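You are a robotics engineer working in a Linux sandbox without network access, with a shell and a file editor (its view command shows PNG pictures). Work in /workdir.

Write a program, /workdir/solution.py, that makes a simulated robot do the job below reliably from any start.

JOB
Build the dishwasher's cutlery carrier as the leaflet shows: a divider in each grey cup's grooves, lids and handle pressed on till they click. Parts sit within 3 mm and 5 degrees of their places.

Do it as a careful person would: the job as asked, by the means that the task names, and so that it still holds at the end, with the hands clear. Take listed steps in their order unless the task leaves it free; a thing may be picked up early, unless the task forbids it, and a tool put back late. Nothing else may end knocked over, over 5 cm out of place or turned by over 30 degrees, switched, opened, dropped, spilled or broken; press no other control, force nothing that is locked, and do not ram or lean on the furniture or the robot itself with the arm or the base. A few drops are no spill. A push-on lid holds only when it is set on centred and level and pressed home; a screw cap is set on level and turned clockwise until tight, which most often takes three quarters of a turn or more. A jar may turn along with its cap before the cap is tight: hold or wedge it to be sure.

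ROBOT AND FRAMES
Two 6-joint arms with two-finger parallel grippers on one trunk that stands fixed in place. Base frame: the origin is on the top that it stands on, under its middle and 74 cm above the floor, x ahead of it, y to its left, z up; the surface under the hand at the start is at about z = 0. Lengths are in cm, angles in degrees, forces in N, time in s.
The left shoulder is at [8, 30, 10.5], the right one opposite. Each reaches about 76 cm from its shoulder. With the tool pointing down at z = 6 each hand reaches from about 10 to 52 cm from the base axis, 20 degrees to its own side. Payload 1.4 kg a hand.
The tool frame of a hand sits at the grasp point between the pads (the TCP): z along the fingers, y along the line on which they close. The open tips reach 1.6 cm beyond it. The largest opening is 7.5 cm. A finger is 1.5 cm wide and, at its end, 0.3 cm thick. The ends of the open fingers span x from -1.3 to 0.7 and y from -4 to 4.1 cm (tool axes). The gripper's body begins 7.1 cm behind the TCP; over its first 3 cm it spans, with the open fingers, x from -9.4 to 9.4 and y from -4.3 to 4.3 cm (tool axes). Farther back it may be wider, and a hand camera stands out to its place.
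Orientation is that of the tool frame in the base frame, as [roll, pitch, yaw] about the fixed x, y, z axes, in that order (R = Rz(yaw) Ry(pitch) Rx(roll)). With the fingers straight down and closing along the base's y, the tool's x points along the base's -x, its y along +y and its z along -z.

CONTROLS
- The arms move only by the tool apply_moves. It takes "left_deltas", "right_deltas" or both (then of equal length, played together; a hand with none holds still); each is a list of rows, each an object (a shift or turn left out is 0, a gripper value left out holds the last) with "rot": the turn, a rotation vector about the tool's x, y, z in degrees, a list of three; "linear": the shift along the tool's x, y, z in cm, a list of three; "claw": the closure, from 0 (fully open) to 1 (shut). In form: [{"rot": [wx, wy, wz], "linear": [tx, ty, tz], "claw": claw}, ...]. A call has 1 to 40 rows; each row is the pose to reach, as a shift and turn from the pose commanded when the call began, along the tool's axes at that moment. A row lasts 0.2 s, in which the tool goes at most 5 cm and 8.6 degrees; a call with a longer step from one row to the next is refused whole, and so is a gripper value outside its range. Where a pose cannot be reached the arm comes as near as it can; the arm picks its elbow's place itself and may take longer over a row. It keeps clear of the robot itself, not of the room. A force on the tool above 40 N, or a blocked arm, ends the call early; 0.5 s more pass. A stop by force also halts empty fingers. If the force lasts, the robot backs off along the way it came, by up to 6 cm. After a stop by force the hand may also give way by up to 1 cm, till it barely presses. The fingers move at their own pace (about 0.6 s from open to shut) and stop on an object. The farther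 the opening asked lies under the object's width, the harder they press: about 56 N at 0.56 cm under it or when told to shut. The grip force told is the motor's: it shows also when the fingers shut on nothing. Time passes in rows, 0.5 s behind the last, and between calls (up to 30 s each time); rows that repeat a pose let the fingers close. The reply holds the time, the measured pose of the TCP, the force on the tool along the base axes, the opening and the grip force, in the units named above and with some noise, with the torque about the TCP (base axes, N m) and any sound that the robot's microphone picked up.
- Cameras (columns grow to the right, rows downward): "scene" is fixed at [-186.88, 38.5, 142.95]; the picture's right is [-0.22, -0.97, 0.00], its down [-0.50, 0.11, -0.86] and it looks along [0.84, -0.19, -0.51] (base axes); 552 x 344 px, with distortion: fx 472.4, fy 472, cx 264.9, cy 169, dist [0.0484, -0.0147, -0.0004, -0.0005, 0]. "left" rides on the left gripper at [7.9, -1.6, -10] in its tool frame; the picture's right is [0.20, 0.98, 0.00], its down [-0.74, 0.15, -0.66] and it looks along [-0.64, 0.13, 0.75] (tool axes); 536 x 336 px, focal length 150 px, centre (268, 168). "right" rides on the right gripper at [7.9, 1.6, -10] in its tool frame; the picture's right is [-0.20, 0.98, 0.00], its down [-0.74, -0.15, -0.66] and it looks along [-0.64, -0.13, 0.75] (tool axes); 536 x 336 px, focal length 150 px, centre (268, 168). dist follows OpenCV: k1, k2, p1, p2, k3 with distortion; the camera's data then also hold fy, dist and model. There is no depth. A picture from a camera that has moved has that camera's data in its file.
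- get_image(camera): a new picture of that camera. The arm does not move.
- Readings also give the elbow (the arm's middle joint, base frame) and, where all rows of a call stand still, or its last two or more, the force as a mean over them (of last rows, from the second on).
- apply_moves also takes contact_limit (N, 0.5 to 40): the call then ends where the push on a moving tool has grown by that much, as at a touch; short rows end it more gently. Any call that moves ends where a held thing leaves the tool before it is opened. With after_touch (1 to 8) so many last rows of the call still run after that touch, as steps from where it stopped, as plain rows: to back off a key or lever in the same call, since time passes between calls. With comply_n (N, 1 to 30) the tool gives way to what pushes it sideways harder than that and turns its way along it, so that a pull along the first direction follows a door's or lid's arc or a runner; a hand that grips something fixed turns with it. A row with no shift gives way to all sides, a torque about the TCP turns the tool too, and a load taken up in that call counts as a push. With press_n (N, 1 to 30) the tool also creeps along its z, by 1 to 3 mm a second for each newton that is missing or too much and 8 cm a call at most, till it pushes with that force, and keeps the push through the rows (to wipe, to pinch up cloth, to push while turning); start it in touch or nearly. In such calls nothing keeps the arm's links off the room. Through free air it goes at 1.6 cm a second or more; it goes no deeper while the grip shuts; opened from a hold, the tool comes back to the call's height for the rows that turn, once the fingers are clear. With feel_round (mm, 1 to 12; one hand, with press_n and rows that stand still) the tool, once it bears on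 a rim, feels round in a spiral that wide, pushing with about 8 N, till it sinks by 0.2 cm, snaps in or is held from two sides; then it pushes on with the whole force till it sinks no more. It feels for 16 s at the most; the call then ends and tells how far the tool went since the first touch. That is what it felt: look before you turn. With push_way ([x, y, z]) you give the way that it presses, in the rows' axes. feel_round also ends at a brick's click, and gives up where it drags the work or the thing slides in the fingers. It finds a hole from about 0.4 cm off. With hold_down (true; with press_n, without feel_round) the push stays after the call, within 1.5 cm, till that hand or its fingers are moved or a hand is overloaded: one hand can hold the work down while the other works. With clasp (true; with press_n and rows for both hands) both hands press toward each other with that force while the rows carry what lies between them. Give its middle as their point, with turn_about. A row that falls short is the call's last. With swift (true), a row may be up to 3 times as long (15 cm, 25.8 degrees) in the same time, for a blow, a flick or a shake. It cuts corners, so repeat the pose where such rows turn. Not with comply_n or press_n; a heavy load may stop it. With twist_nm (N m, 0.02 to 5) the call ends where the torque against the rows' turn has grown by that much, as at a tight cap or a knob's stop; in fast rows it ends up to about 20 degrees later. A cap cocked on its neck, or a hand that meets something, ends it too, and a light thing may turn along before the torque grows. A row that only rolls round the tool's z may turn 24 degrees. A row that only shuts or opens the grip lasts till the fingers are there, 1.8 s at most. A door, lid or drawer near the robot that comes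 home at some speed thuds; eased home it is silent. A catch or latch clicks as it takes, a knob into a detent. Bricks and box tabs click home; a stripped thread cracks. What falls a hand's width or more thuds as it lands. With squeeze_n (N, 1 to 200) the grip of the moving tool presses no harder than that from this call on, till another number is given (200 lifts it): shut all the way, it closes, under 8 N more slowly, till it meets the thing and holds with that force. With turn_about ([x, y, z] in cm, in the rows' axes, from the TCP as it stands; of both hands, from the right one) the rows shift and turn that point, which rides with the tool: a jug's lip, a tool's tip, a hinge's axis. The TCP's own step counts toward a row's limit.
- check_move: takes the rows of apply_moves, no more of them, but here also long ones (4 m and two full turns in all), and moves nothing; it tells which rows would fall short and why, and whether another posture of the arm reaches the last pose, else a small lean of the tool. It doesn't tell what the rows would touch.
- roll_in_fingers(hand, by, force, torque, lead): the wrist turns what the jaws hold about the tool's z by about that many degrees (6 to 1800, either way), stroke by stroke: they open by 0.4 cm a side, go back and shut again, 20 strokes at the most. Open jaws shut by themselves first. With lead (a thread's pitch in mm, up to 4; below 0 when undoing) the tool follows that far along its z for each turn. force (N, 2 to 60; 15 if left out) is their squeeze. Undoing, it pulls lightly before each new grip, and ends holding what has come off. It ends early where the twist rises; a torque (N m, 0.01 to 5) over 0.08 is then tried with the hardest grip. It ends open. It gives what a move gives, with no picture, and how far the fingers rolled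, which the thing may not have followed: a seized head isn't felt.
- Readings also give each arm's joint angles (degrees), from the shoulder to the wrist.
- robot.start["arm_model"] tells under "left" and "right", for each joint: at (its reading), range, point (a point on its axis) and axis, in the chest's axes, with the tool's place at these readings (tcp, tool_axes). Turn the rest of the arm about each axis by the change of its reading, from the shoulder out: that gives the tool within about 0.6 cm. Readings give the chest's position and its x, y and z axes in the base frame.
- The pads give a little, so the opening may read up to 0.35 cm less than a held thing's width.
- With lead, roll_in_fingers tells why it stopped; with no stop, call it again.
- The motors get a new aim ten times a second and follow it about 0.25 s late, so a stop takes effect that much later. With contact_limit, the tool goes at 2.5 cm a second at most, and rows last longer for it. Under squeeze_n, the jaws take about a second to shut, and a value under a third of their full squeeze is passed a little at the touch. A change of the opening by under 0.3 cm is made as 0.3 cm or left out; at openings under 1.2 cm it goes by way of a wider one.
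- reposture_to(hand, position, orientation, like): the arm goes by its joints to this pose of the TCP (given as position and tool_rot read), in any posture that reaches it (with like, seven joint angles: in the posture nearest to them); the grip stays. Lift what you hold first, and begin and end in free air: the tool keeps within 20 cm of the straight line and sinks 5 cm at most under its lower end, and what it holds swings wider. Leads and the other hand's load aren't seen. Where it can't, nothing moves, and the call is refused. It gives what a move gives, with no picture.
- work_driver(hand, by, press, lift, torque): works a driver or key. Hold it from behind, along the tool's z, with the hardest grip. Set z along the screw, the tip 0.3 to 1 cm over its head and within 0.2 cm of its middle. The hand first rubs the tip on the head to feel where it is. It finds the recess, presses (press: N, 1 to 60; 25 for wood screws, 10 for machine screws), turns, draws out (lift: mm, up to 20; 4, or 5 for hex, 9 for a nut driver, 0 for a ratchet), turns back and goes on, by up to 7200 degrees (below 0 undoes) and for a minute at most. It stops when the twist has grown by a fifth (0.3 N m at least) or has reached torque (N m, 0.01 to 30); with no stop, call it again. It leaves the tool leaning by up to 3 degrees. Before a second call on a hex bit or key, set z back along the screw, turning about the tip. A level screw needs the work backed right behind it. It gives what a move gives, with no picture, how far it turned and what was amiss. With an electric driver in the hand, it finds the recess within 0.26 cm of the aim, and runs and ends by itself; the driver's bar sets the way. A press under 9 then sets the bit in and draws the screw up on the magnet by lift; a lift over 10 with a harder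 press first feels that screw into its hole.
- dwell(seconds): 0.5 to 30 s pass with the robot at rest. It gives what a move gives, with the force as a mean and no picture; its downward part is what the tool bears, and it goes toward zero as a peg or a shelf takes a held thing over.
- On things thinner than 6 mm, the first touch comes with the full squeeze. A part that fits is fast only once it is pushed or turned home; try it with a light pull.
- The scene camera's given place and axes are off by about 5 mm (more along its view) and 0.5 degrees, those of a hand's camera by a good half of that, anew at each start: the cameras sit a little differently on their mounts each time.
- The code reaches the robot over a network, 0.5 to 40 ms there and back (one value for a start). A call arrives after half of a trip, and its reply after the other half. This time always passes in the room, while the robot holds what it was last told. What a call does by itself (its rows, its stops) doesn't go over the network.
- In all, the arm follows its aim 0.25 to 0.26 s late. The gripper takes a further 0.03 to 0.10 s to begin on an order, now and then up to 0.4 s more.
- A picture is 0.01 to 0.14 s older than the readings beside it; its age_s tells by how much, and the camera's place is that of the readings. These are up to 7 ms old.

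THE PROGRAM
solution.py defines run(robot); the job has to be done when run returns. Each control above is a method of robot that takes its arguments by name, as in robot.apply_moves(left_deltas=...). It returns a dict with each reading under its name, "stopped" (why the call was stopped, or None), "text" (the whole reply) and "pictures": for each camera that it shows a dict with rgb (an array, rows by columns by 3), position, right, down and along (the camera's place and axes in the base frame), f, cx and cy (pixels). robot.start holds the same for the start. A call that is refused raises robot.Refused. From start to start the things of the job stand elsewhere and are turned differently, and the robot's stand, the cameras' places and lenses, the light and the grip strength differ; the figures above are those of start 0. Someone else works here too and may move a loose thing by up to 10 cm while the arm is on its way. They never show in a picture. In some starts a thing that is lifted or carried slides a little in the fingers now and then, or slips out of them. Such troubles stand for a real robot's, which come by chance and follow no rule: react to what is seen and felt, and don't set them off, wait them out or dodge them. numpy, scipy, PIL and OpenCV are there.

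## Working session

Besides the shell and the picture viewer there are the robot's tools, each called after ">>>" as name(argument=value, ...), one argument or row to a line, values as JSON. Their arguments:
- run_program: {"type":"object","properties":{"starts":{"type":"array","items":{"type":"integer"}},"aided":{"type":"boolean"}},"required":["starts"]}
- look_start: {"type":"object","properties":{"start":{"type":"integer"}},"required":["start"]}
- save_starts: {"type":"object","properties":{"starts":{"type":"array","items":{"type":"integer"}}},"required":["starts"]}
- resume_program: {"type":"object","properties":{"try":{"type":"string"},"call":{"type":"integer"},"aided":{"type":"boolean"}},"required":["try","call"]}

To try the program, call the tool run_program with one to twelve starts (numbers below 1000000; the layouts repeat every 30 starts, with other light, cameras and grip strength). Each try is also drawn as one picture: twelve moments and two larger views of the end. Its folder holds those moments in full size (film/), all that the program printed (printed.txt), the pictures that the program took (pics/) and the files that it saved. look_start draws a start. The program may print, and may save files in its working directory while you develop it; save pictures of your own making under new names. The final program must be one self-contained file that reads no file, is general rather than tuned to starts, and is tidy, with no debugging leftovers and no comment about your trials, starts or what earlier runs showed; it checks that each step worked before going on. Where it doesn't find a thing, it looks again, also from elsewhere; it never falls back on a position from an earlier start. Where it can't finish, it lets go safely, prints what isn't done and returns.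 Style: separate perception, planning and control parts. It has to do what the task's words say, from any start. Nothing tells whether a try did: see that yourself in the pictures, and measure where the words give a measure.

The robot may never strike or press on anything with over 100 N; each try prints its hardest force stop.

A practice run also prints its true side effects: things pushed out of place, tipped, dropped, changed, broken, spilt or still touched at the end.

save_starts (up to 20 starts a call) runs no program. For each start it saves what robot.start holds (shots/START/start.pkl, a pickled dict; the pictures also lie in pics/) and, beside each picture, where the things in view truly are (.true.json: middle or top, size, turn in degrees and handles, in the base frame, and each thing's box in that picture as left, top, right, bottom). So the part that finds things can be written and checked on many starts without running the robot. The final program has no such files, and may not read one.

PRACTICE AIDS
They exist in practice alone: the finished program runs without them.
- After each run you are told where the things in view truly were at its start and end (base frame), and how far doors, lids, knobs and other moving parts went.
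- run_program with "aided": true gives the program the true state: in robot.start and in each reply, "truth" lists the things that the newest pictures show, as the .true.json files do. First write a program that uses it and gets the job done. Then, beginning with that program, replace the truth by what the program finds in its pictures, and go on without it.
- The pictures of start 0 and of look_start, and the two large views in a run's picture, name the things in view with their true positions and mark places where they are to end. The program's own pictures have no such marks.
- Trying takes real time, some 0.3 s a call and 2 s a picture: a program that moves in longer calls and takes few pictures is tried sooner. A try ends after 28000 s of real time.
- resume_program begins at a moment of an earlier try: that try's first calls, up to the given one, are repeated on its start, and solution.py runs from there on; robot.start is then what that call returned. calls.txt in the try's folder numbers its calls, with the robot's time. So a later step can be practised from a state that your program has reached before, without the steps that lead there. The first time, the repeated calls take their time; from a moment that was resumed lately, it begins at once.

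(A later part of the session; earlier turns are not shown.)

```bash
cd /workdir; awk '/CHECKPOINT/{f=1} f' runs/013_start37/trace.txt | cut -c1-235 | sed 's/others.*//; s/{}//; s/  */ /g' | head -62
```

```text
CHECKPOINT 285 handle
 #286 t=498.2 l rows=21 [24.33 38.57 26.26] F [-1. 0.2 -2. ] w 3.22 
[498.2 #286] handle right cost 4.15 [ 0. 0. 16.7] [-1 1]
 #287 t=500.4 r rows=8 [ 25.59 -52.24 21.31] F [ 0.8 0.6 -0.4] w 5.02 
 pic99 #288 t=500.4 r jump 0.16 0.43 handle0:0.67/197/0.62 e=[ 0.19 0.39 -0.05] -0.9 tilt 0.1/0 
 #289 t=502.1 r rows=5 [ 26.59 -52.22 19.96] F [-0.4 -0.3 1.3] w 5.02 
 pic100 #290 t=502.1 r jump 0.07 0.11 handle0:0.63/210/0.69 e=[ 0.21 0.39 -0.05] -0.9 tilt 0.1/0 
 #291 t=503.7 r rows=5 [ 28.34 -51.94 17.49] F [-0.3 -1.3 -0.1] w 5.02 
 #292 t=505.6 r rows=1 {'squeeze_n': 40} [ 28.33 -51.95 17.47] F [-0.6 -0.3 -0.6] w 2.32 
[505.6 #292] width 2.32
 #293 t=507.4 r rows=6 [ 28.25 -51.87 20.28] F [ 0.2 -0.8 0.3] w 2.32 
 pic101 #294 t=507.4 r jump 0.07 0.20 handle0:0.62/164/0.37 BAD e=[ 0.23 0.32 -0.03] -0.8 tilt 0.4/0 
 #295 t=511.9 r rows=19 [ 24.98 -11.46 21.43] F [ 0.4 0.3 -0.4] w 2.32 
 pic102 #296 t=511.9 r jump 0.22 0.49 handle0:0.49/161/0.37 BAD e=[ 0.16 -0.15 -0.28] -0.6 tilt 14.5/15 frame0:0.00/0/0.00 BAD e=[ 0.2 0.1 -0.01] 0.0 tilt 0.1/0 
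 #297 t=514.5 r rows=9 [ 17.45 -11.06 21.05] F [-0.4 0.4 -2.5] w 2.32 
 #299 t=518.5 l rows=16 [25.69 1.62 17.05] F [-1.3 0.1 0.1] w 3.22 
 pic104 #300 t=518.5 r jump 0.13 0.22 handle0:0.60/119/0.26 BAD e=[ 0.24 -0.24 -0.34] -0.8 tilt 15.2/16 frame0:0.64/61/0.12 e=[ 0.26 -0.13 -0.01] 0.0 tilt 0.1/0 
 pic105 #301 t=518.5 l jump 0.11 0.25 handle0:0.60/412/0.77 e=[0.28 0.16 0.02] -1.4 tilt 15.6/16 frame0:0.63/132/0.14 e=[ 0.26 -0.12 -0.01] -0.0 tilt 0.1/0 
 #302 t=520.5 r rows=5 [ 17.87 -11.62 19.57] F [-0.4 0.7 1. ] w 2.32 
 #303 t=521.4 r rows=2 [ 17.93 -11.66 19.56] F [ 0.1 -0.9 -0.1] w 2.32 
 pic106 #304 t=521.4 r jump 0.08 0.06 handle0:0.57/111/0.24 e=[ 0.28 0.1 -0.09] -0.9 tilt 15.6/16 frame0:0.61/61/0.13 e=[ 0.32 -0.08 -0.01] -0.0 tilt 0.1/0 
 pic107 #305 t=521.4 l jump 0.01 0.05 handle0:0.57/372/0.71 e=[ 0.31 0.16 -0.06] -1.0 tilt 15.7/16 frame0:0.63/125/0.14 e=[ 0.32 -0.07 -0.01] -0.1 tilt 0.1/0 
 #306 t=522.6 r rows=2 [ 18.22 -11.46 19.71] F [ 0.5 -0.3 -0.3] w 2.32 
 #307 t=523.6 r rows=2 [ 18.15 -11.3 19.88] F [-1. -1.3 -2.4] w 2.32 
 #308 t=528.7 r rows=23 [ 18.18 -11.2 19.24] F [-1.5 0.8 -1.2] w 2.32 
 #309 t=533.0 r rows=19 [ 22.08 -11.31 19.5 ] F [0.4 0.8 0.3] w 2.32 
 pic108 #310 t=533.0 r jump 0.15 0.33 handle0:0.39/109/0.24 BAD e=[ 0.44 0.33 -0.15] -1.3 tilt 0.7/0 frame0:0.00/0/0.00 BAD e=[ 0.32 -0.04 -0.01] -0.1 tilt 0.1/0 
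 pic109 #311 t=533.0 l jump 0.03 0.07 handle0:0.52/167/0.70 e=[ 0.36 0.34 -0.19] -0.8 tilt 0.6/0 frame0:0.60/115/0.14 e=[ 0.31 -0.05 -0.01] -0.1 tilt 0.1/0 
[533.0 #311] level 2.45 2.86 [ 0.36 -0.1 2.75 -0.5 -0.42 0.27]
 #312 t=535.2 r rows=6 [ 22.02 -11.33 18.43] F [-0.2 0.2 1.5] w 2.32 
 pic110 #313 t=535.2 r jump 0.04 0.07 handle0:0.27/103/0.23 BAD e=[0.34 0.31 0.34] 0.3 tilt 0.7/0 frame0:0.00/0/0.00 BAD e=[ 0.31 -0.04 -0.01] -0.1 tilt 0.1/0 
 pic111 #314 t=535.2 l jump 0.00 0.03 handle0:0.59/177/0.66 e=[ 0.34 0.66 -0.04] 0.3 tilt 1.2/0 frame0:0.60/116/0.14 e=[ 0.3 -0.04 -0.01] -0.1 tilt 0.1/0 
[535.2 #314] level 1.55 1.59 [ 0.79 -0.04 1.3 -0.4 -1.16 0.39]
[535.2 #314] attempt failed
 #315 t=537.6 r rows=8 [ 17.51 -11.56 21.41] F [-0.1 -0.2 -1.2] w 2.32 
 pic112 #316 t=537.6 r jump 0.18 0.47 handle0:0.56/123/0.28 BAD e=[0.58 0.75 0.05] -0.1 tilt 16.1/15 frame0:0.63/61/0.11 e=[ 0.53 0.04 -0.01] -0.2 tilt 0.1/0 
 pic113 #317 t=537.6 l jump 0.03 0.04 handle0:0.61/398/0.82 e=[ 0.45 0.4 -0.04] -1.1 tilt 15.7/15 frame0:0.62/125/0.14 e=[ 0.3 -0.06 -0.01] -0.2 tilt 0.1/0 
 #318 t=539.4 r rows=4 [ 17.97 -11.72 20.32] F [-0.7 -0.2 -0.9] w 2.32 
 pic114 #319 t=539.4 r jump 0.03 0.21 handle0:0.58/118/0.27 e=[ 0.42 0.33 -0.05] -1.2 tilt 15.9/16 frame0:0.68/54/0.12 e=[ 0.33 -0.04 -0.01] -0.2 tilt 0.1/0 
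 pic115 #320 t=539.4 l jump 0.00 0.01 handle0:0.59/365/0.71 e=[ 0.42 0.36 -0.03] -1.2 tilt 15.9/16 frame0:0.63/124/0.14 e=[ 0.31 -0.04 -0.01] -0.2 tilt 0.1/0 
 #321 t=540.6 r rows=2 [ 17.99 -11.57 20.3 ] F [ 0.1 0.2 -1. ] w 2.32 
 #322 t=545.8 r rows=23 [ 18.12 -11.46 19.69] F [ 0.7 0.5 -0.5] w 2.32 
 #323 t=550.3 r rows=20 [ 22.15 -11.54 19.84] F [0.7 0.9 0.7] w 2.32 
 pic116 #324 t=550.3 r jump 0.10 0.22 handle0:0.44/118/0.27 BAD e=[ 0.43 0.59 -0.15] -0.3 tilt 1.1/0 frame0:0.00/0/0.00 BAD e=[ 0.41 0.07 -0.01] -0.2 tilt 0.1/0 
 pic117 #325 t=550.3 l jump 0.01 0.04 handle0:0.54/165/0.72 e=[ 0.36 0.68 -0.19] 0.1 tilt 1.2/0 frame0:0.57/106/0.13 e=[ 0.39 0.07 -0.01] -0.3 tilt 0.1/0 
[550.3 #325] level 2.45 2.91 [ 0.69 -0.02 2.64 -0.03 -1.13 0.37]
[550.3 #325] attempt failed
 #326 t=553.0 r rows=8 [ 17.73 -11.76 21.49] F [0.3 0. 0.3] w 2.32 
 pic118 #327 t=553.0 r jump 0.17 0.47 handle0:0.57/124/0.29 BAD e=[ 0.57 0.63 -0.04] -0.8 tilt 16.2/16 frame0:0.75/56/0.11 e=[ 0.62 0.17 -0.01] -0.1 tilt 0.1/0 
 pic119 #328 t=553.0 l jump 0.02 0.02 handle0:0.61/380/0.78 e=[ 0.41 0.35 -0.01] -1.4 tilt 15.9/16 frame0:0.63/133/0.14 e=[ 0.45 0.08 -0.01] -0.1 tilt 0.1/0 
 #329 t=554.7 r rows=4 [ 18.02 -11.74 20.18] F [-0.9 0.5 0. ] w 2.32 
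 pic120 #330 t=554.7 r jump 0.07 0.09 handle0:0.59/117/0.26 e=[ 0.42 0.38 -0.03] -1.0 tilt 16.0/16 frame0:0.67/49/0.11 e=[ 0.47 0.08 -0.01] -0.1 tilt 0.1/0 
 pic121 #331 t=554.7 l jump 0.00 0.01 handle0:0.59/363/0.70 e=[ 0.42 0.39 -0.02] -1.1 tilt 16.0/16 frame0:0.61/122/0.14 e=[ 0.46 0.08 -0.01] -0.1 tilt 0.1/0 
 #332 t=556.0 r rows=2 [ 18.07 -11.56 20.19] F [ 1.1 -0.6 0.6] w 2.32 
 #333 t=561.6 r rows=25 [ 18.08 -11.56 19.59] F [-0.1 -0.1 1.1] w 2.32 
 #334 t=566.1 r rows=20 [ 22.15 -11.67 19.75] F [ 0.4 0. -0.1] w 2.32 
 pic122 #335 t=566.1 r jump 0.11 0.23 handle0:0.57/117/0.27 e=[ 0.44 0.44 -0.16] -0.3 tilt 0.4/1 frame0:0.00/0/0.00 BAD e=[ 0.46 0.09 -0.01] -0.1 tilt 0.1/0 
 pic123 #336 t=566.1 l jump 0.01 0.03 handle0:0.52/137/0.84 e=[ 0.42 1.25 -0.28] 0.1 tilt 7.8/1 frame0:0.57/114/0.14 e=[ 0.44 0.09 -0.01] -0.2 tilt 0.1/0 
[566.1 #336] level 2.45 4.39 [ 2.17 0.01 2.53 -0.03 -7.71 0.32]
[566.1 #336] attempt failed
 #337 t=568.6 r rows=8 [ 17.67 -10.99 22.1 ] F [0.3 1. 0.3] w 2.32 
 pic124 #338 t=568.6 r jump 0.10 0.31 handle0:0.62/117/0.31 e=[ 0.45 0.12 -0.1 ] -0.2 tilt 17.1/16 frame0:0.64/58/0.12 e=[ 0.56 0.12 -0.01] 0.2 tilt 0.1/0 
```

```bash
cd /workdir && wc -l src/*.py && cat src/a_geometry.py src/b_parts.py
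```

```text
  231 src/a_geometry.py
  145 src/b_parts.py
  492 src/c_perception.py
  195 src/d_search.py
  408 src/e_planning.py
  145 src/f_control.py
  325 src/g_job.py
 1941 total
"""Builds the dishwasher's cutlery carrier: cups, dividers, lids and handle, in the leaflet's order.

Lengths are in cm and angles in degrees, unless a name says otherwise. A pose is a 4 x 4 matrix.
A twist is a small motion: a shift, then a rotation vector in radians.
"""
import contextlib
import functools
import itertools

import cv2
import numpy as np
from scipy.linalg import block_diag
from scipy.spatial.transform import Rotation


class Setback(Exception):
    """A step did not work out; the job looks again and goes on from what it sees."""


# ======================================================================================
# Geometry
# ======================================================================================

def shift(x, y, z):
    pose = np.eye(4)
    pose[:3, 3] = x, y, z
    return pose


def turn(axis, degrees):
    """The rotation about 'x', 'y' or 'z'; an array of angles gives an array of poses."""
    angle = np.radians(degrees)
    i, j = {"x": (1, 2), "y": (2, 0), "z": (0, 1)}[axis]
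    pose = np.zeros(np.shape(angle) + (4, 4)) + np.eye(4)
    pose[..., i, i] = pose[..., j, j] = np.cos(angle)
    pose[..., j, i] = np.sin(angle)
    pose[..., i, j] = -np.sin(angle)
    return pose


def inverse(pose):
    result = np.zeros_like(pose)
    result[..., :3, :3] = np.swapaxes(pose[..., :3, :3], -1, -2)
    result[..., :3, 3:] = -result[..., :3, :3] @ pose[..., :3, 3:]
    result[..., 3, 3] = 1
    return result


def carry(pose, points):
    return points @ np.swapaxes(pose[..., :3, :3], -1, -2) + pose[..., None, :3, 3]


def from_twist(twist):
    pose = shift(*twist[:3])
    pose[:3, :3] = cv2.Rodrigues(np.array(twist[3:], float))[0]
    return pose


def to_twist(pose):
    return np.r_[pose[:3, 3], Rotation.from_matrix(pose[:3, :3]).as_rotvec()]


def adjoint(pose):
    """Turns a twist in the pose's own axes into one in its parent's axes."""
    x, y, z = pose[:3, 3]
    result = np.zeros((6, 6))
    result[:3, :3] = result[3:, 3:] = pose[:3, :3]
    result[:3, 3:] = np.array([[0, -z, y], [z, 0, -x], [-y, x, 0]]) @ pose[:3, :3]
    return result


def spread(*sigmas, about=np.eye(4)):
    """The covariance of a twist, from three deviations in cm and three in degrees along a pose's axes."""
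    return adjoint(about) * np.r_[sigmas[:3], np.radians(sigmas[3:])] ** 2 @ adjoint(about).T


def gap(a, b):
    """The distance and the angle between two poses."""
    twist = to_twist(inverse(a) @ b)
    return np.linalg.norm(twist[:3]), np.degrees(np.linalg.norm(twist[3:]))


def heading(pose):
    return np.degrees(np.arctan2(pose[1, 0], pose[0, 0]))


def on_table(x, y, yaw):
    """A level pose at the table's height; arrays of the three give an array of poses."""
    pose = turn("z", yaw)
    pose[..., 0, 3], pose[..., 1, 3] = x, y
    return pose


def pointing_down(position, yaw=0.0, pitch=0.0):
    """A tool pose whose camera faces along yaw, the fingers leaning that way by pitch."""
    return shift(*position) @ turn("z", yaw) @ turn("y", 180 - pitch)


def raised(pose, height):
    return shift(0, 0, height) @ pose


def between(a, b, share):
    return a @ from_twist(share * to_twist(inverse(a) @ b))


def beads(start, end, step):
    count = int(np.ceil(np.linalg.norm(np.subtract(end, start)[:3]) / step)) + 1
    return np.linspace(start, end, count)


# ======================================================================================
# The robot's build
# ======================================================================================

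SIDES = {"left": 1, "right": -1}
JOINT_LOW = np.array([-148.0, -88, 2, -88, 2, -118])
JOINT_HIGH = np.array([173.0, 118, 175, 88, 178, 118])
UPPER_ARM, FOREARM, WRIST_LINK = 26.4, np.array([24.5, 0, 6.0]), 7.4
TOOL = shift(16.63, 0, -4.4) @ turn("y", 90)
OPEN = 7.5


def arm_base(sign):
    return shift(6, 30 * sign, 10.49)


def link_frames(sign, joints):
    """The frames of the six joints and of the tool, for one posture or an array of them."""
    q = np.moveaxis(joints, -1, 0)
    steps = [turn("z", -sign * q[0]),
             shift(2, 0, 0) @ turn("y", q[1]),
             shift(0, 0, UPPER_ARM) @ turn("y", q[2] - 90),
             shift(*FOREARM) @ turn("y", q[3]),
             shift(WRIST_LINK, 0, 0) @ turn("z", sign * (q[4] - 90)),
             turn("x", -sign * q[5]),
             TOOL]
    return list(itertools.accumulate(steps, np.matmul, initial=arm_base(sign)))[1:]


def joint_axes(sign, frames):
    """Each joint's twist per radian, as columns, in the base frame."""
    columns = [(-sign, 2), (1, 1), (1, 1), (1, 1), (sign, 2), (-sign, 0)]
    axes = np.stack([way * f[..., :3, k] for (way, k), f in zip(columns, frames)], -2)
    origins = np.stack([f[..., :3, 3] for f in frames[:6]], -2)
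    return np.swapaxes(np.concatenate([np.cross(origins, axes), axes], -1), -1, -2)


def solve_joints(sign, tool):
    """The elbow-up posture that gives a tool pose (or an array of them); NaN beyond reach."""
    wrist = inverse(arm_base(sign)) @ tool @ inverse(TOOL)
    x, y, z = np.moveaxis(wrist[..., :3, 3], -1, 0)
    azimuth = np.degrees(np.arctan2(y, x))
    local = turn("z", -azimuth) @ wrist
    side = np.degrees(np.arcsin(np.clip(local[..., 1, 0], -1, 1)))
    pitch = (np.degrees(np.arctan2(-local[..., 2, 0], local[..., 0, 0])) + 90) % 360 - 90
    rest = turn("z", -side) @ turn("y", -pitch) @ local
    roll = np.degrees(np.arctan2(rest[..., 2, 1], rest[..., 1, 1]))
    out = np.hypot(x, y) - 2 - WRIST_LINK * np.cos(np.radians(pitch))
    up = z + WRIST_LINK * np.sin(np.radians(pitch))
    span, fore = np.hypot(out, up), np.linalg.norm(FOREARM)
    with np.errstate(invalid="ignore"):
        at_elbow = np.arccos((UPPER_ARM ** 2 + fore ** 2 - span ** 2) / (2 * UPPER_ARM * fore))
        at_shoulder = np.arccos((UPPER_ARM ** 2 + span ** 2 - fore ** 2) / (2 * UPPER_ARM * span))
    shoulder = np.degrees(np.arctan2(out, up) - at_shoulder)
    elbow = 180 - np.degrees(at_elbow - np.arctan2(FOREARM[2], FOREARM[0]))
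    return np.stack([-sign * azimuth, shoulder, elbow, pitch - shoulder - elbow + 90,
                     90 + sign * side, -sign * roll], -1)


def joint_room(joints):
    """Degrees left to the nearest joint limit."""
    return np.nan_to_num(np.minimum(joints - JOINT_LOW, JOINT_HIGH - joints).min(-1), nan=-99)


def gravity_torques(sign, frames):
    """What the links' weight puts on each joint, in N m."""
    masses = [(1, (0, 0, 13), 1.4), (2, (12, 0, 5), 1.0), (3, (5, 0, 2), 0.45),
              (4, (0, 0, 0), 0.4), (5, (7, 0, 0), 0.7)]
    axes = joint_axes(sign, frames)
    torques = 0
    for link, centre, mass in masses:
        x, y = np.moveaxis((frames[link] @ np.r_[centre, 1])[..., :2, None], -2, 0)
        rise = axes[..., 2, :] + axes[..., 3, :] * y - axes[..., 4, :] * x
        torques = torques - 0.098 * mass * rise * (np.arange(6) <= link)
    return torques


def camera_mount(sign):
    pose = shift(7.92, -1.64 * sign, -10.02)
    axes = [[0.2035 * sign, 0.979, 0], [-0.7385, 0.1535 * sign, -0.6566], [-0.643, 0.1337 * sign, 0.7542]]
    pose[:3, :3] = Rotation.from_matrix(np.transpose(axes)).as_matrix()
    return pose


# A finger's corners in the tool frame; y counts outward from its gripping face.
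FINGER = np.array([[0.75, 0, 1.4], [0.75, 0.25, 1.4], [-0.5, 0, 1.6], [-0.5, 0.25, 1.6],
                   [0.8, 0, -1.3], [0.8, 0.75, -1.3], [-2.4, 0, -1.3], [-2.4, 0.75, -1.3],
                   [0.8, 0, -5.6], [0.8, 2.45, -5.6], [-5.8, 0, -5.6], [-5.8, 2.5, -5.6]])

# The outline of the open right hand as its camera sees it: line ends in the tool frame.
HAND_OUTLINE = np.array([
    [-5.20, 6.43, -6.10, 0.73, 6.22, -6.27], [0.80, 6.17, -5.54, 0.83, 4.52, -1.64],
    [0.83, 4.40, -1.23, 0.83, 3.98, 1.07], [-4.53, 3.81, -5.17, -0.26, 3.65, 0.97],
    [0.69, -6.02, -6.82, 0.67, -6.03, -5.08], [0.69, -5.98, -4.89, 0.68, -4.48, -1.25],
    [0.70, -4.38, -0.83, 0.76, -3.95, 1.13], [-4.14, -3.68, -3.78, -0.40, -3.63, 1.14],
    [-0.02, 2.99, -7.10, -0.04, 0.16, -7.12], [0.48, -0.46, -6.35, 0.46, -1.54, -6.32],
    [-4.02, 2.76, -10.17, -4.02, 2.83, -9.19], [-4.05, -2.87, -10.15, -4.03, -2.91, -9.01],
]).reshape(-1, 2, 3)


def finger_corners(opening):
    return [(FINGER + [0, opening / 2, 0]) * [1, way, 1] for way in (1, -1)]


# Balls that enclose the arm: link, then x, y, z and radius of the first and the last ball of a row.
ARM_BALLS = [(1, (0, 0, 7, 5), (0, 0, 26.4, 4.8)), (2, (3, 0, 5, 4), (24.5, 0, 6, 4)),
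             (3, (3, 0, 0, 4), (7.4, 0, 4, 4.5)), (5, (0, 0, 0, 3.8), (6, 0, 0, 3.5)),
             (6, (-7.8, -4.4, -7.6, 1.8), (-7.8, 4.4, -7.6, 1.8)),
             (6, (-4.4, -4.4, -7.6, 1.9), (-4.4, 4.4, -7.6, 1.9)),
             (6, (-0.8, -4.4, -7.6, 1.8), (-0.8, 4.4, -7.6, 1.8)),
             (6, (1, 0, -12, 1.8), (6, 0, -11, 1.8)), (6, (8.5, -1.6, -10.7, 2), (8.5, 1.6, -10.7, 2))]


def arm_balls(frames):
    """Centres and radii of the balls round an arm, its fingers left out."""
    rows = [(link, beads(first, last, 0.9 * first[3])) for link, first, last in ARM_BALLS]
    return (np.concatenate([carry(frames[link], row[:, :3]) for link, row in rows], -2),
            np.concatenate([row[:, 3] for _, row in rows]))


# ======================================================================================
# The parts
# ======================================================================================

class Solid:
    """A shape that is symmetric in x and y, built by adding and cutting out boxes in turn.

    A box is (x0, x1, y0, y1, z0, z1, filled). The shape keeps points along its edges.
    """

    def __init__(self, boxes, spacing=0.3):
        mirrored = [(np.round([sorted((sx * b[0], sx * b[1])), sorted((sy * b[2], sy * b[3])), b[4:6]], 3), b[6])
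                    for b in boxes for sx in (1, -1) for sy in (1, -1)]
        self.cuts = [np.unique([ends[axis] for ends, _ in mirrored]) for axis in range(3)]
        self.filled = np.zeros([len(c) + 1 for c in self.cuts], bool)
        for ends, filled in mirrored:
            self.filled[tuple(slice(*np.searchsorted(c, e) + 1) for c, e in zip(self.cuts, ends))] = filled
        self.low, self.high = (np.array([c[end] for c in self.cuts]) for end in (0, -1))
        rows = np.concatenate([row for axis in range(3) for row in self._edges(axis, spacing)])
        self.points, self.along, self.outward = rows[:, :3], rows[:, 3:6], rows[:, 6:9]
        self.convex = rows[:, 9] > 0

    def _edges(self, a, spacing):
        """Yields rows of point, direction, outward signs and convexity for the edges along axis a."""
        b, c = (a + 1) % 3, (a + 2) % 3
        cells = self.filled.transpose(a, b, c).astype(int)
        codes = cells[:, :-1, :-1] + 2 * cells[:, 1:, :-1] + 4 * cells[:, :-1, 1:] + 8 * cells[:, 1:, 1:]
        corners = {1: (1, 1, 1), 2: (-1, 1, 1), 4: (1, -1, 1), 8: (-1, -1, 1),
                   14: (-1, -1, 0), 13: (1, -1, 0), 11: (-1, 1, 0), 7: (1, 1, 0)}
        for j, k in zip(*np.nonzero(np.isin(codes, list(corners)).any(0))):
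            stop = 0
            for code, run in itertools.groupby(codes[:, j, k]):
                start, stop = stop, stop + len(list(run))
                if code not in corners:
                    continue
                first, last = self.cuts[a][start - 1], self.cuts[a][stop - 1]
                if last - first > 0.32:
                    rows = np.zeros((max(1, round((last - first) / spacing)), 10))
                    rows[:, a] = first + (np.arange(len(rows)) + 0.5) / len(rows) * (last - first)
                    rows[:, [b, c, 3 + a]] = self.cuts[b][j], self.cuts[c][k], 1
                    rows[:, [6 + b, 6 + c, 9]] = corners[code]
                    yield rows

    def hides(self, eye, points):
        """Whether the shape lies between the eye and each point."""
        rays = points - eye
        rays[np.abs(rays) < 1e-9] = 1e-9
        ends = np.stack([self.low - eye, self.high - eye])[:, None] / rays
        near, far = np.maximum(ends.min(0).max(1), 0), np.minimum(ends.max(0).min(1), 1)
        hidden = np.zeros(len(points), bool)
        index = np.nonzero(near < far)[0]
        if len(index):
            rays = rays[index]
            steps = np.concatenate([(c - e) / r[:, None] for c, e, r in zip(self.cuts, eye, rays.T)], 1)
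            steps = np.sort(np.clip(steps, near[index, None], far[index, None]), 1)
            row, column = np.nonzero(np.diff(steps) > 1e-6)
            middles = eye + (steps[row, column] + steps[row, column + 1])[:, None] / 2 * rays[row]
            inside = self.filled[tuple(np.searchsorted(c, m) for c, m in zip(self.cuts, middles.T))]
            hidden[index[row[inside]]] = True
        return hidden


CUBE = np.array(list(itertools.product((-1, 1), repeat=3)))
WOOD, GREY, GREEN, BLUE = range(4)


class Kind:
    """A sort of thing: its plain body (boxes), the hue of each box and the openings that detail it.

    The roughness tells how far the true thing may differ from this shape.
    """

    def __init__(self, name, hues, body, details=(), spacing=0.3, roughness=0.02):
        self.name, self.rests, self.least_quality = name, [np.eye(4)], 0.2
        self.plain = Solid([box + (True,) for box in body], spacing)
        self.fine = Solid([box + (True,) for box in body] + list(details), spacing)
        corners = np.reshape(body, (-1, 3, 2))
        self.box_middles, self.box_halves = corners.mean(2), np.diff(corners)[..., 0] / 2
        grids = [itertools.product(*(beads([a], [b], 1.5)[:, 0] for a, b in box)) for box in corners]
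        grid = np.array([point for grid in grids for point in grid])
        self.dots = np.unique(np.round(np.concatenate([grid, grid * [-1, -1, 1]]), 2), axis=0)
        self.middle = (self.plain.low + self.plain.high) / 2
        self.roughness = roughness ** 2 * spread(1, 1, 1, 4, 4, 4, about=shift(*self.middle))
        self.boxes = np.array([(middle + half * CUBE) * [way, way, 1]
                               for middle, half in zip(self.box_middles, self.box_halves) for way in (1, -1)])
        self.box_hues = np.repeat(np.broadcast_to(hues, len(body)), 2)

    def distance(self, points):
        """How far points in the thing's own axes are from its body; below zero inside it."""
        folded = np.c_[np.abs(points[:, :2]), points[:, 2]]
        beyond = np.abs(folded[:, None] - self.box_middles) - self.box_halves
        return (np.linalg.norm(np.maximum(beyond, 0), axis=2) + np.minimum(beyond.max(2), 0)).min(1)


def holes(xs, ys, zs):
    return [(*x, *y, *z, False) for x in xs for y in ys for z in zs]


def slots(middles, width):
    return [(m - width / 2, m + width / 2) for m in middles]


CUP_HEIGHT, CUP_FLOOR = 10.0, 0.3
CUP_BODY = [(2.6, 2.9, -4.5, 4.5, 0, 10), (-2.9, 2.9, 4.2, 4.5, 0, 10), (-2.9, 2.9, -4.5, 4.5, 0, 0.3)]
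CUP_SLOTS = (holes(slots((0, 1.04, 2.08), 0.4), [(4.2, 4.5)], [(1, 3.6), (4.2, 8.8)])
             + holes([(2.6, 2.9)], slots(0.975 * np.arange(0.5, 4), 0.4), [(1, 3.6), (4.2, 8.8)]))
LID_BODY = [(-2.9, 2.9, -4.5, 4.5, 0.7, 1), (-1.5, 1.5, -0.57, 0.57, 1, 2.6)]
LID_SKIRT = [(2.4, 2.55, 0, 4.15, 0, 0.7, True), (0, 2.55, 4.0, 4.15, 0, 0.7, True)]

GREY_CUP = Kind("grey cup", GREY, CUP_BODY, CUP_SLOTS)
GREEN_CUP = Kind("green cup", GREEN, CUP_BODY, CUP_SLOTS)
BLUE_LID = Kind("slotted lid", BLUE, LID_BODY,
                LID_SKIRT + holes([(0, 0.8), (1.13, 2.4)], [(0.17, 2.08), (2.42, 4)], [(0.7, 1)]))
GREEN_LID = Kind("mesh lid", GREEN, LID_BODY, LID_SKIRT)
DIVIDER = Kind("divider", GREY, [(-2.55, 2.55, -0.13, 0.13, 0, 8.9)],
               holes([(0, 0.26), (0.76, 1.28), (1.78, 2.05)], [(0, 0.13)], [(0.5, 4.2), (4.7, 8.4)]))
FRAME = Kind("frame", GREY,
             [(-12.5, 12.5, -4.85, 4.85, 0, 0.35), (-12.5, 12.5, 4.62, 4.85, 0, 2.85),
              (-0.1, 0.1, -4.85, 4.85, 0, 2.85), (6.1, 6.3, -4.85, 4.85, 0, 2.85),
              (12.3, 12.5, -4.85, 4.85, 0, 2.85), (13.0, 14.45, -1.43, 1.43, 0, 3.6)],
             holes([(k * 1.045 + 0.21, min(k * 1.045 + 0.84, 12.1)) for k in range(12)],
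                   [(0.2, 2.22), (2.62, 4.4)], [(0, 0.35)])
             + [(12.5, 14.8, 0, 1.2, 0, 0.35, True), (12.5, 13.0, 0, 0.8, 0, 2.5, True),
                (13.27, 14.2, 0, 1.18, 0.35, 3.6, False)])
HANDLE = Kind("handle", (GREY, GREY, BLUE),
              [(13.45, 14.05, -1, 1, 0, 17.6), (-14.05, 14.05, -1, 1, 16.95, 17.6), (-5.5, 5.5, -1.15, 1.15, 16.05, 17.75)])
DIVIDER_STAND = Kind("divider stand", WOOD,
                     [(-11.5, 11.5, -3, 3, 0, 1.2), (-3, 3, -0.6, 0.6, 0, 3), (4.8, 10.8, -0.6, 0.6, 0, 3)],
                     spacing=0.5, roughness=0.15)
HANDLE_STAND = Kind("handle stand", WOOD, [(-15, 15, -3, 3, 0, 1.2), (13, 14.5, -1.45, 1.45, 0, 3.4)],
                    spacing=0.5, roughness=0.12)
LEAFLET = Kind("leaflet", GREY, [(-21, 21, -0.1, 0.1, 0, 30)], spacing=1.0, roughness=0.4)
TRUNK = Kind("trunk", GREY, [(-5.5, 5.5, -5.5, 5.5, 0, 7), (-3.5, 3.5, -3.5, 3.5, 0, 12), (-2, 2, -2, 2, 0, 70)],
             spacing=3)
GRIPPER = Solid([(0, 1.6, 0, 0.8, -1.8, 1.4, True), (0, 3, 0, 2, -5.6, -1.8, True), (0, 6, 0, 4.5, -20, -5.6, True)], 3)

LEAFLET.rests, LEAFLET.least_quality = [turn("x", 30)], 0.15

CUPS, LIDS = (GREY_CUP, GREEN_CUP), (BLUE_LID, GREEN_LID)
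STAND_FLOOR, DIVIDER_PITCH = 1.2, 7.8
FRAME_FLOOR, FRAME_WALL, SOCKET_TOP, BAY_PITCH = 0.4, 2.85, 3.6, 6.2
LID_SKIRT_HEIGHT, GROOVE_DEPTH = 0.7, 8.65
CLICKING = (*LIDS, HANDLE)
```

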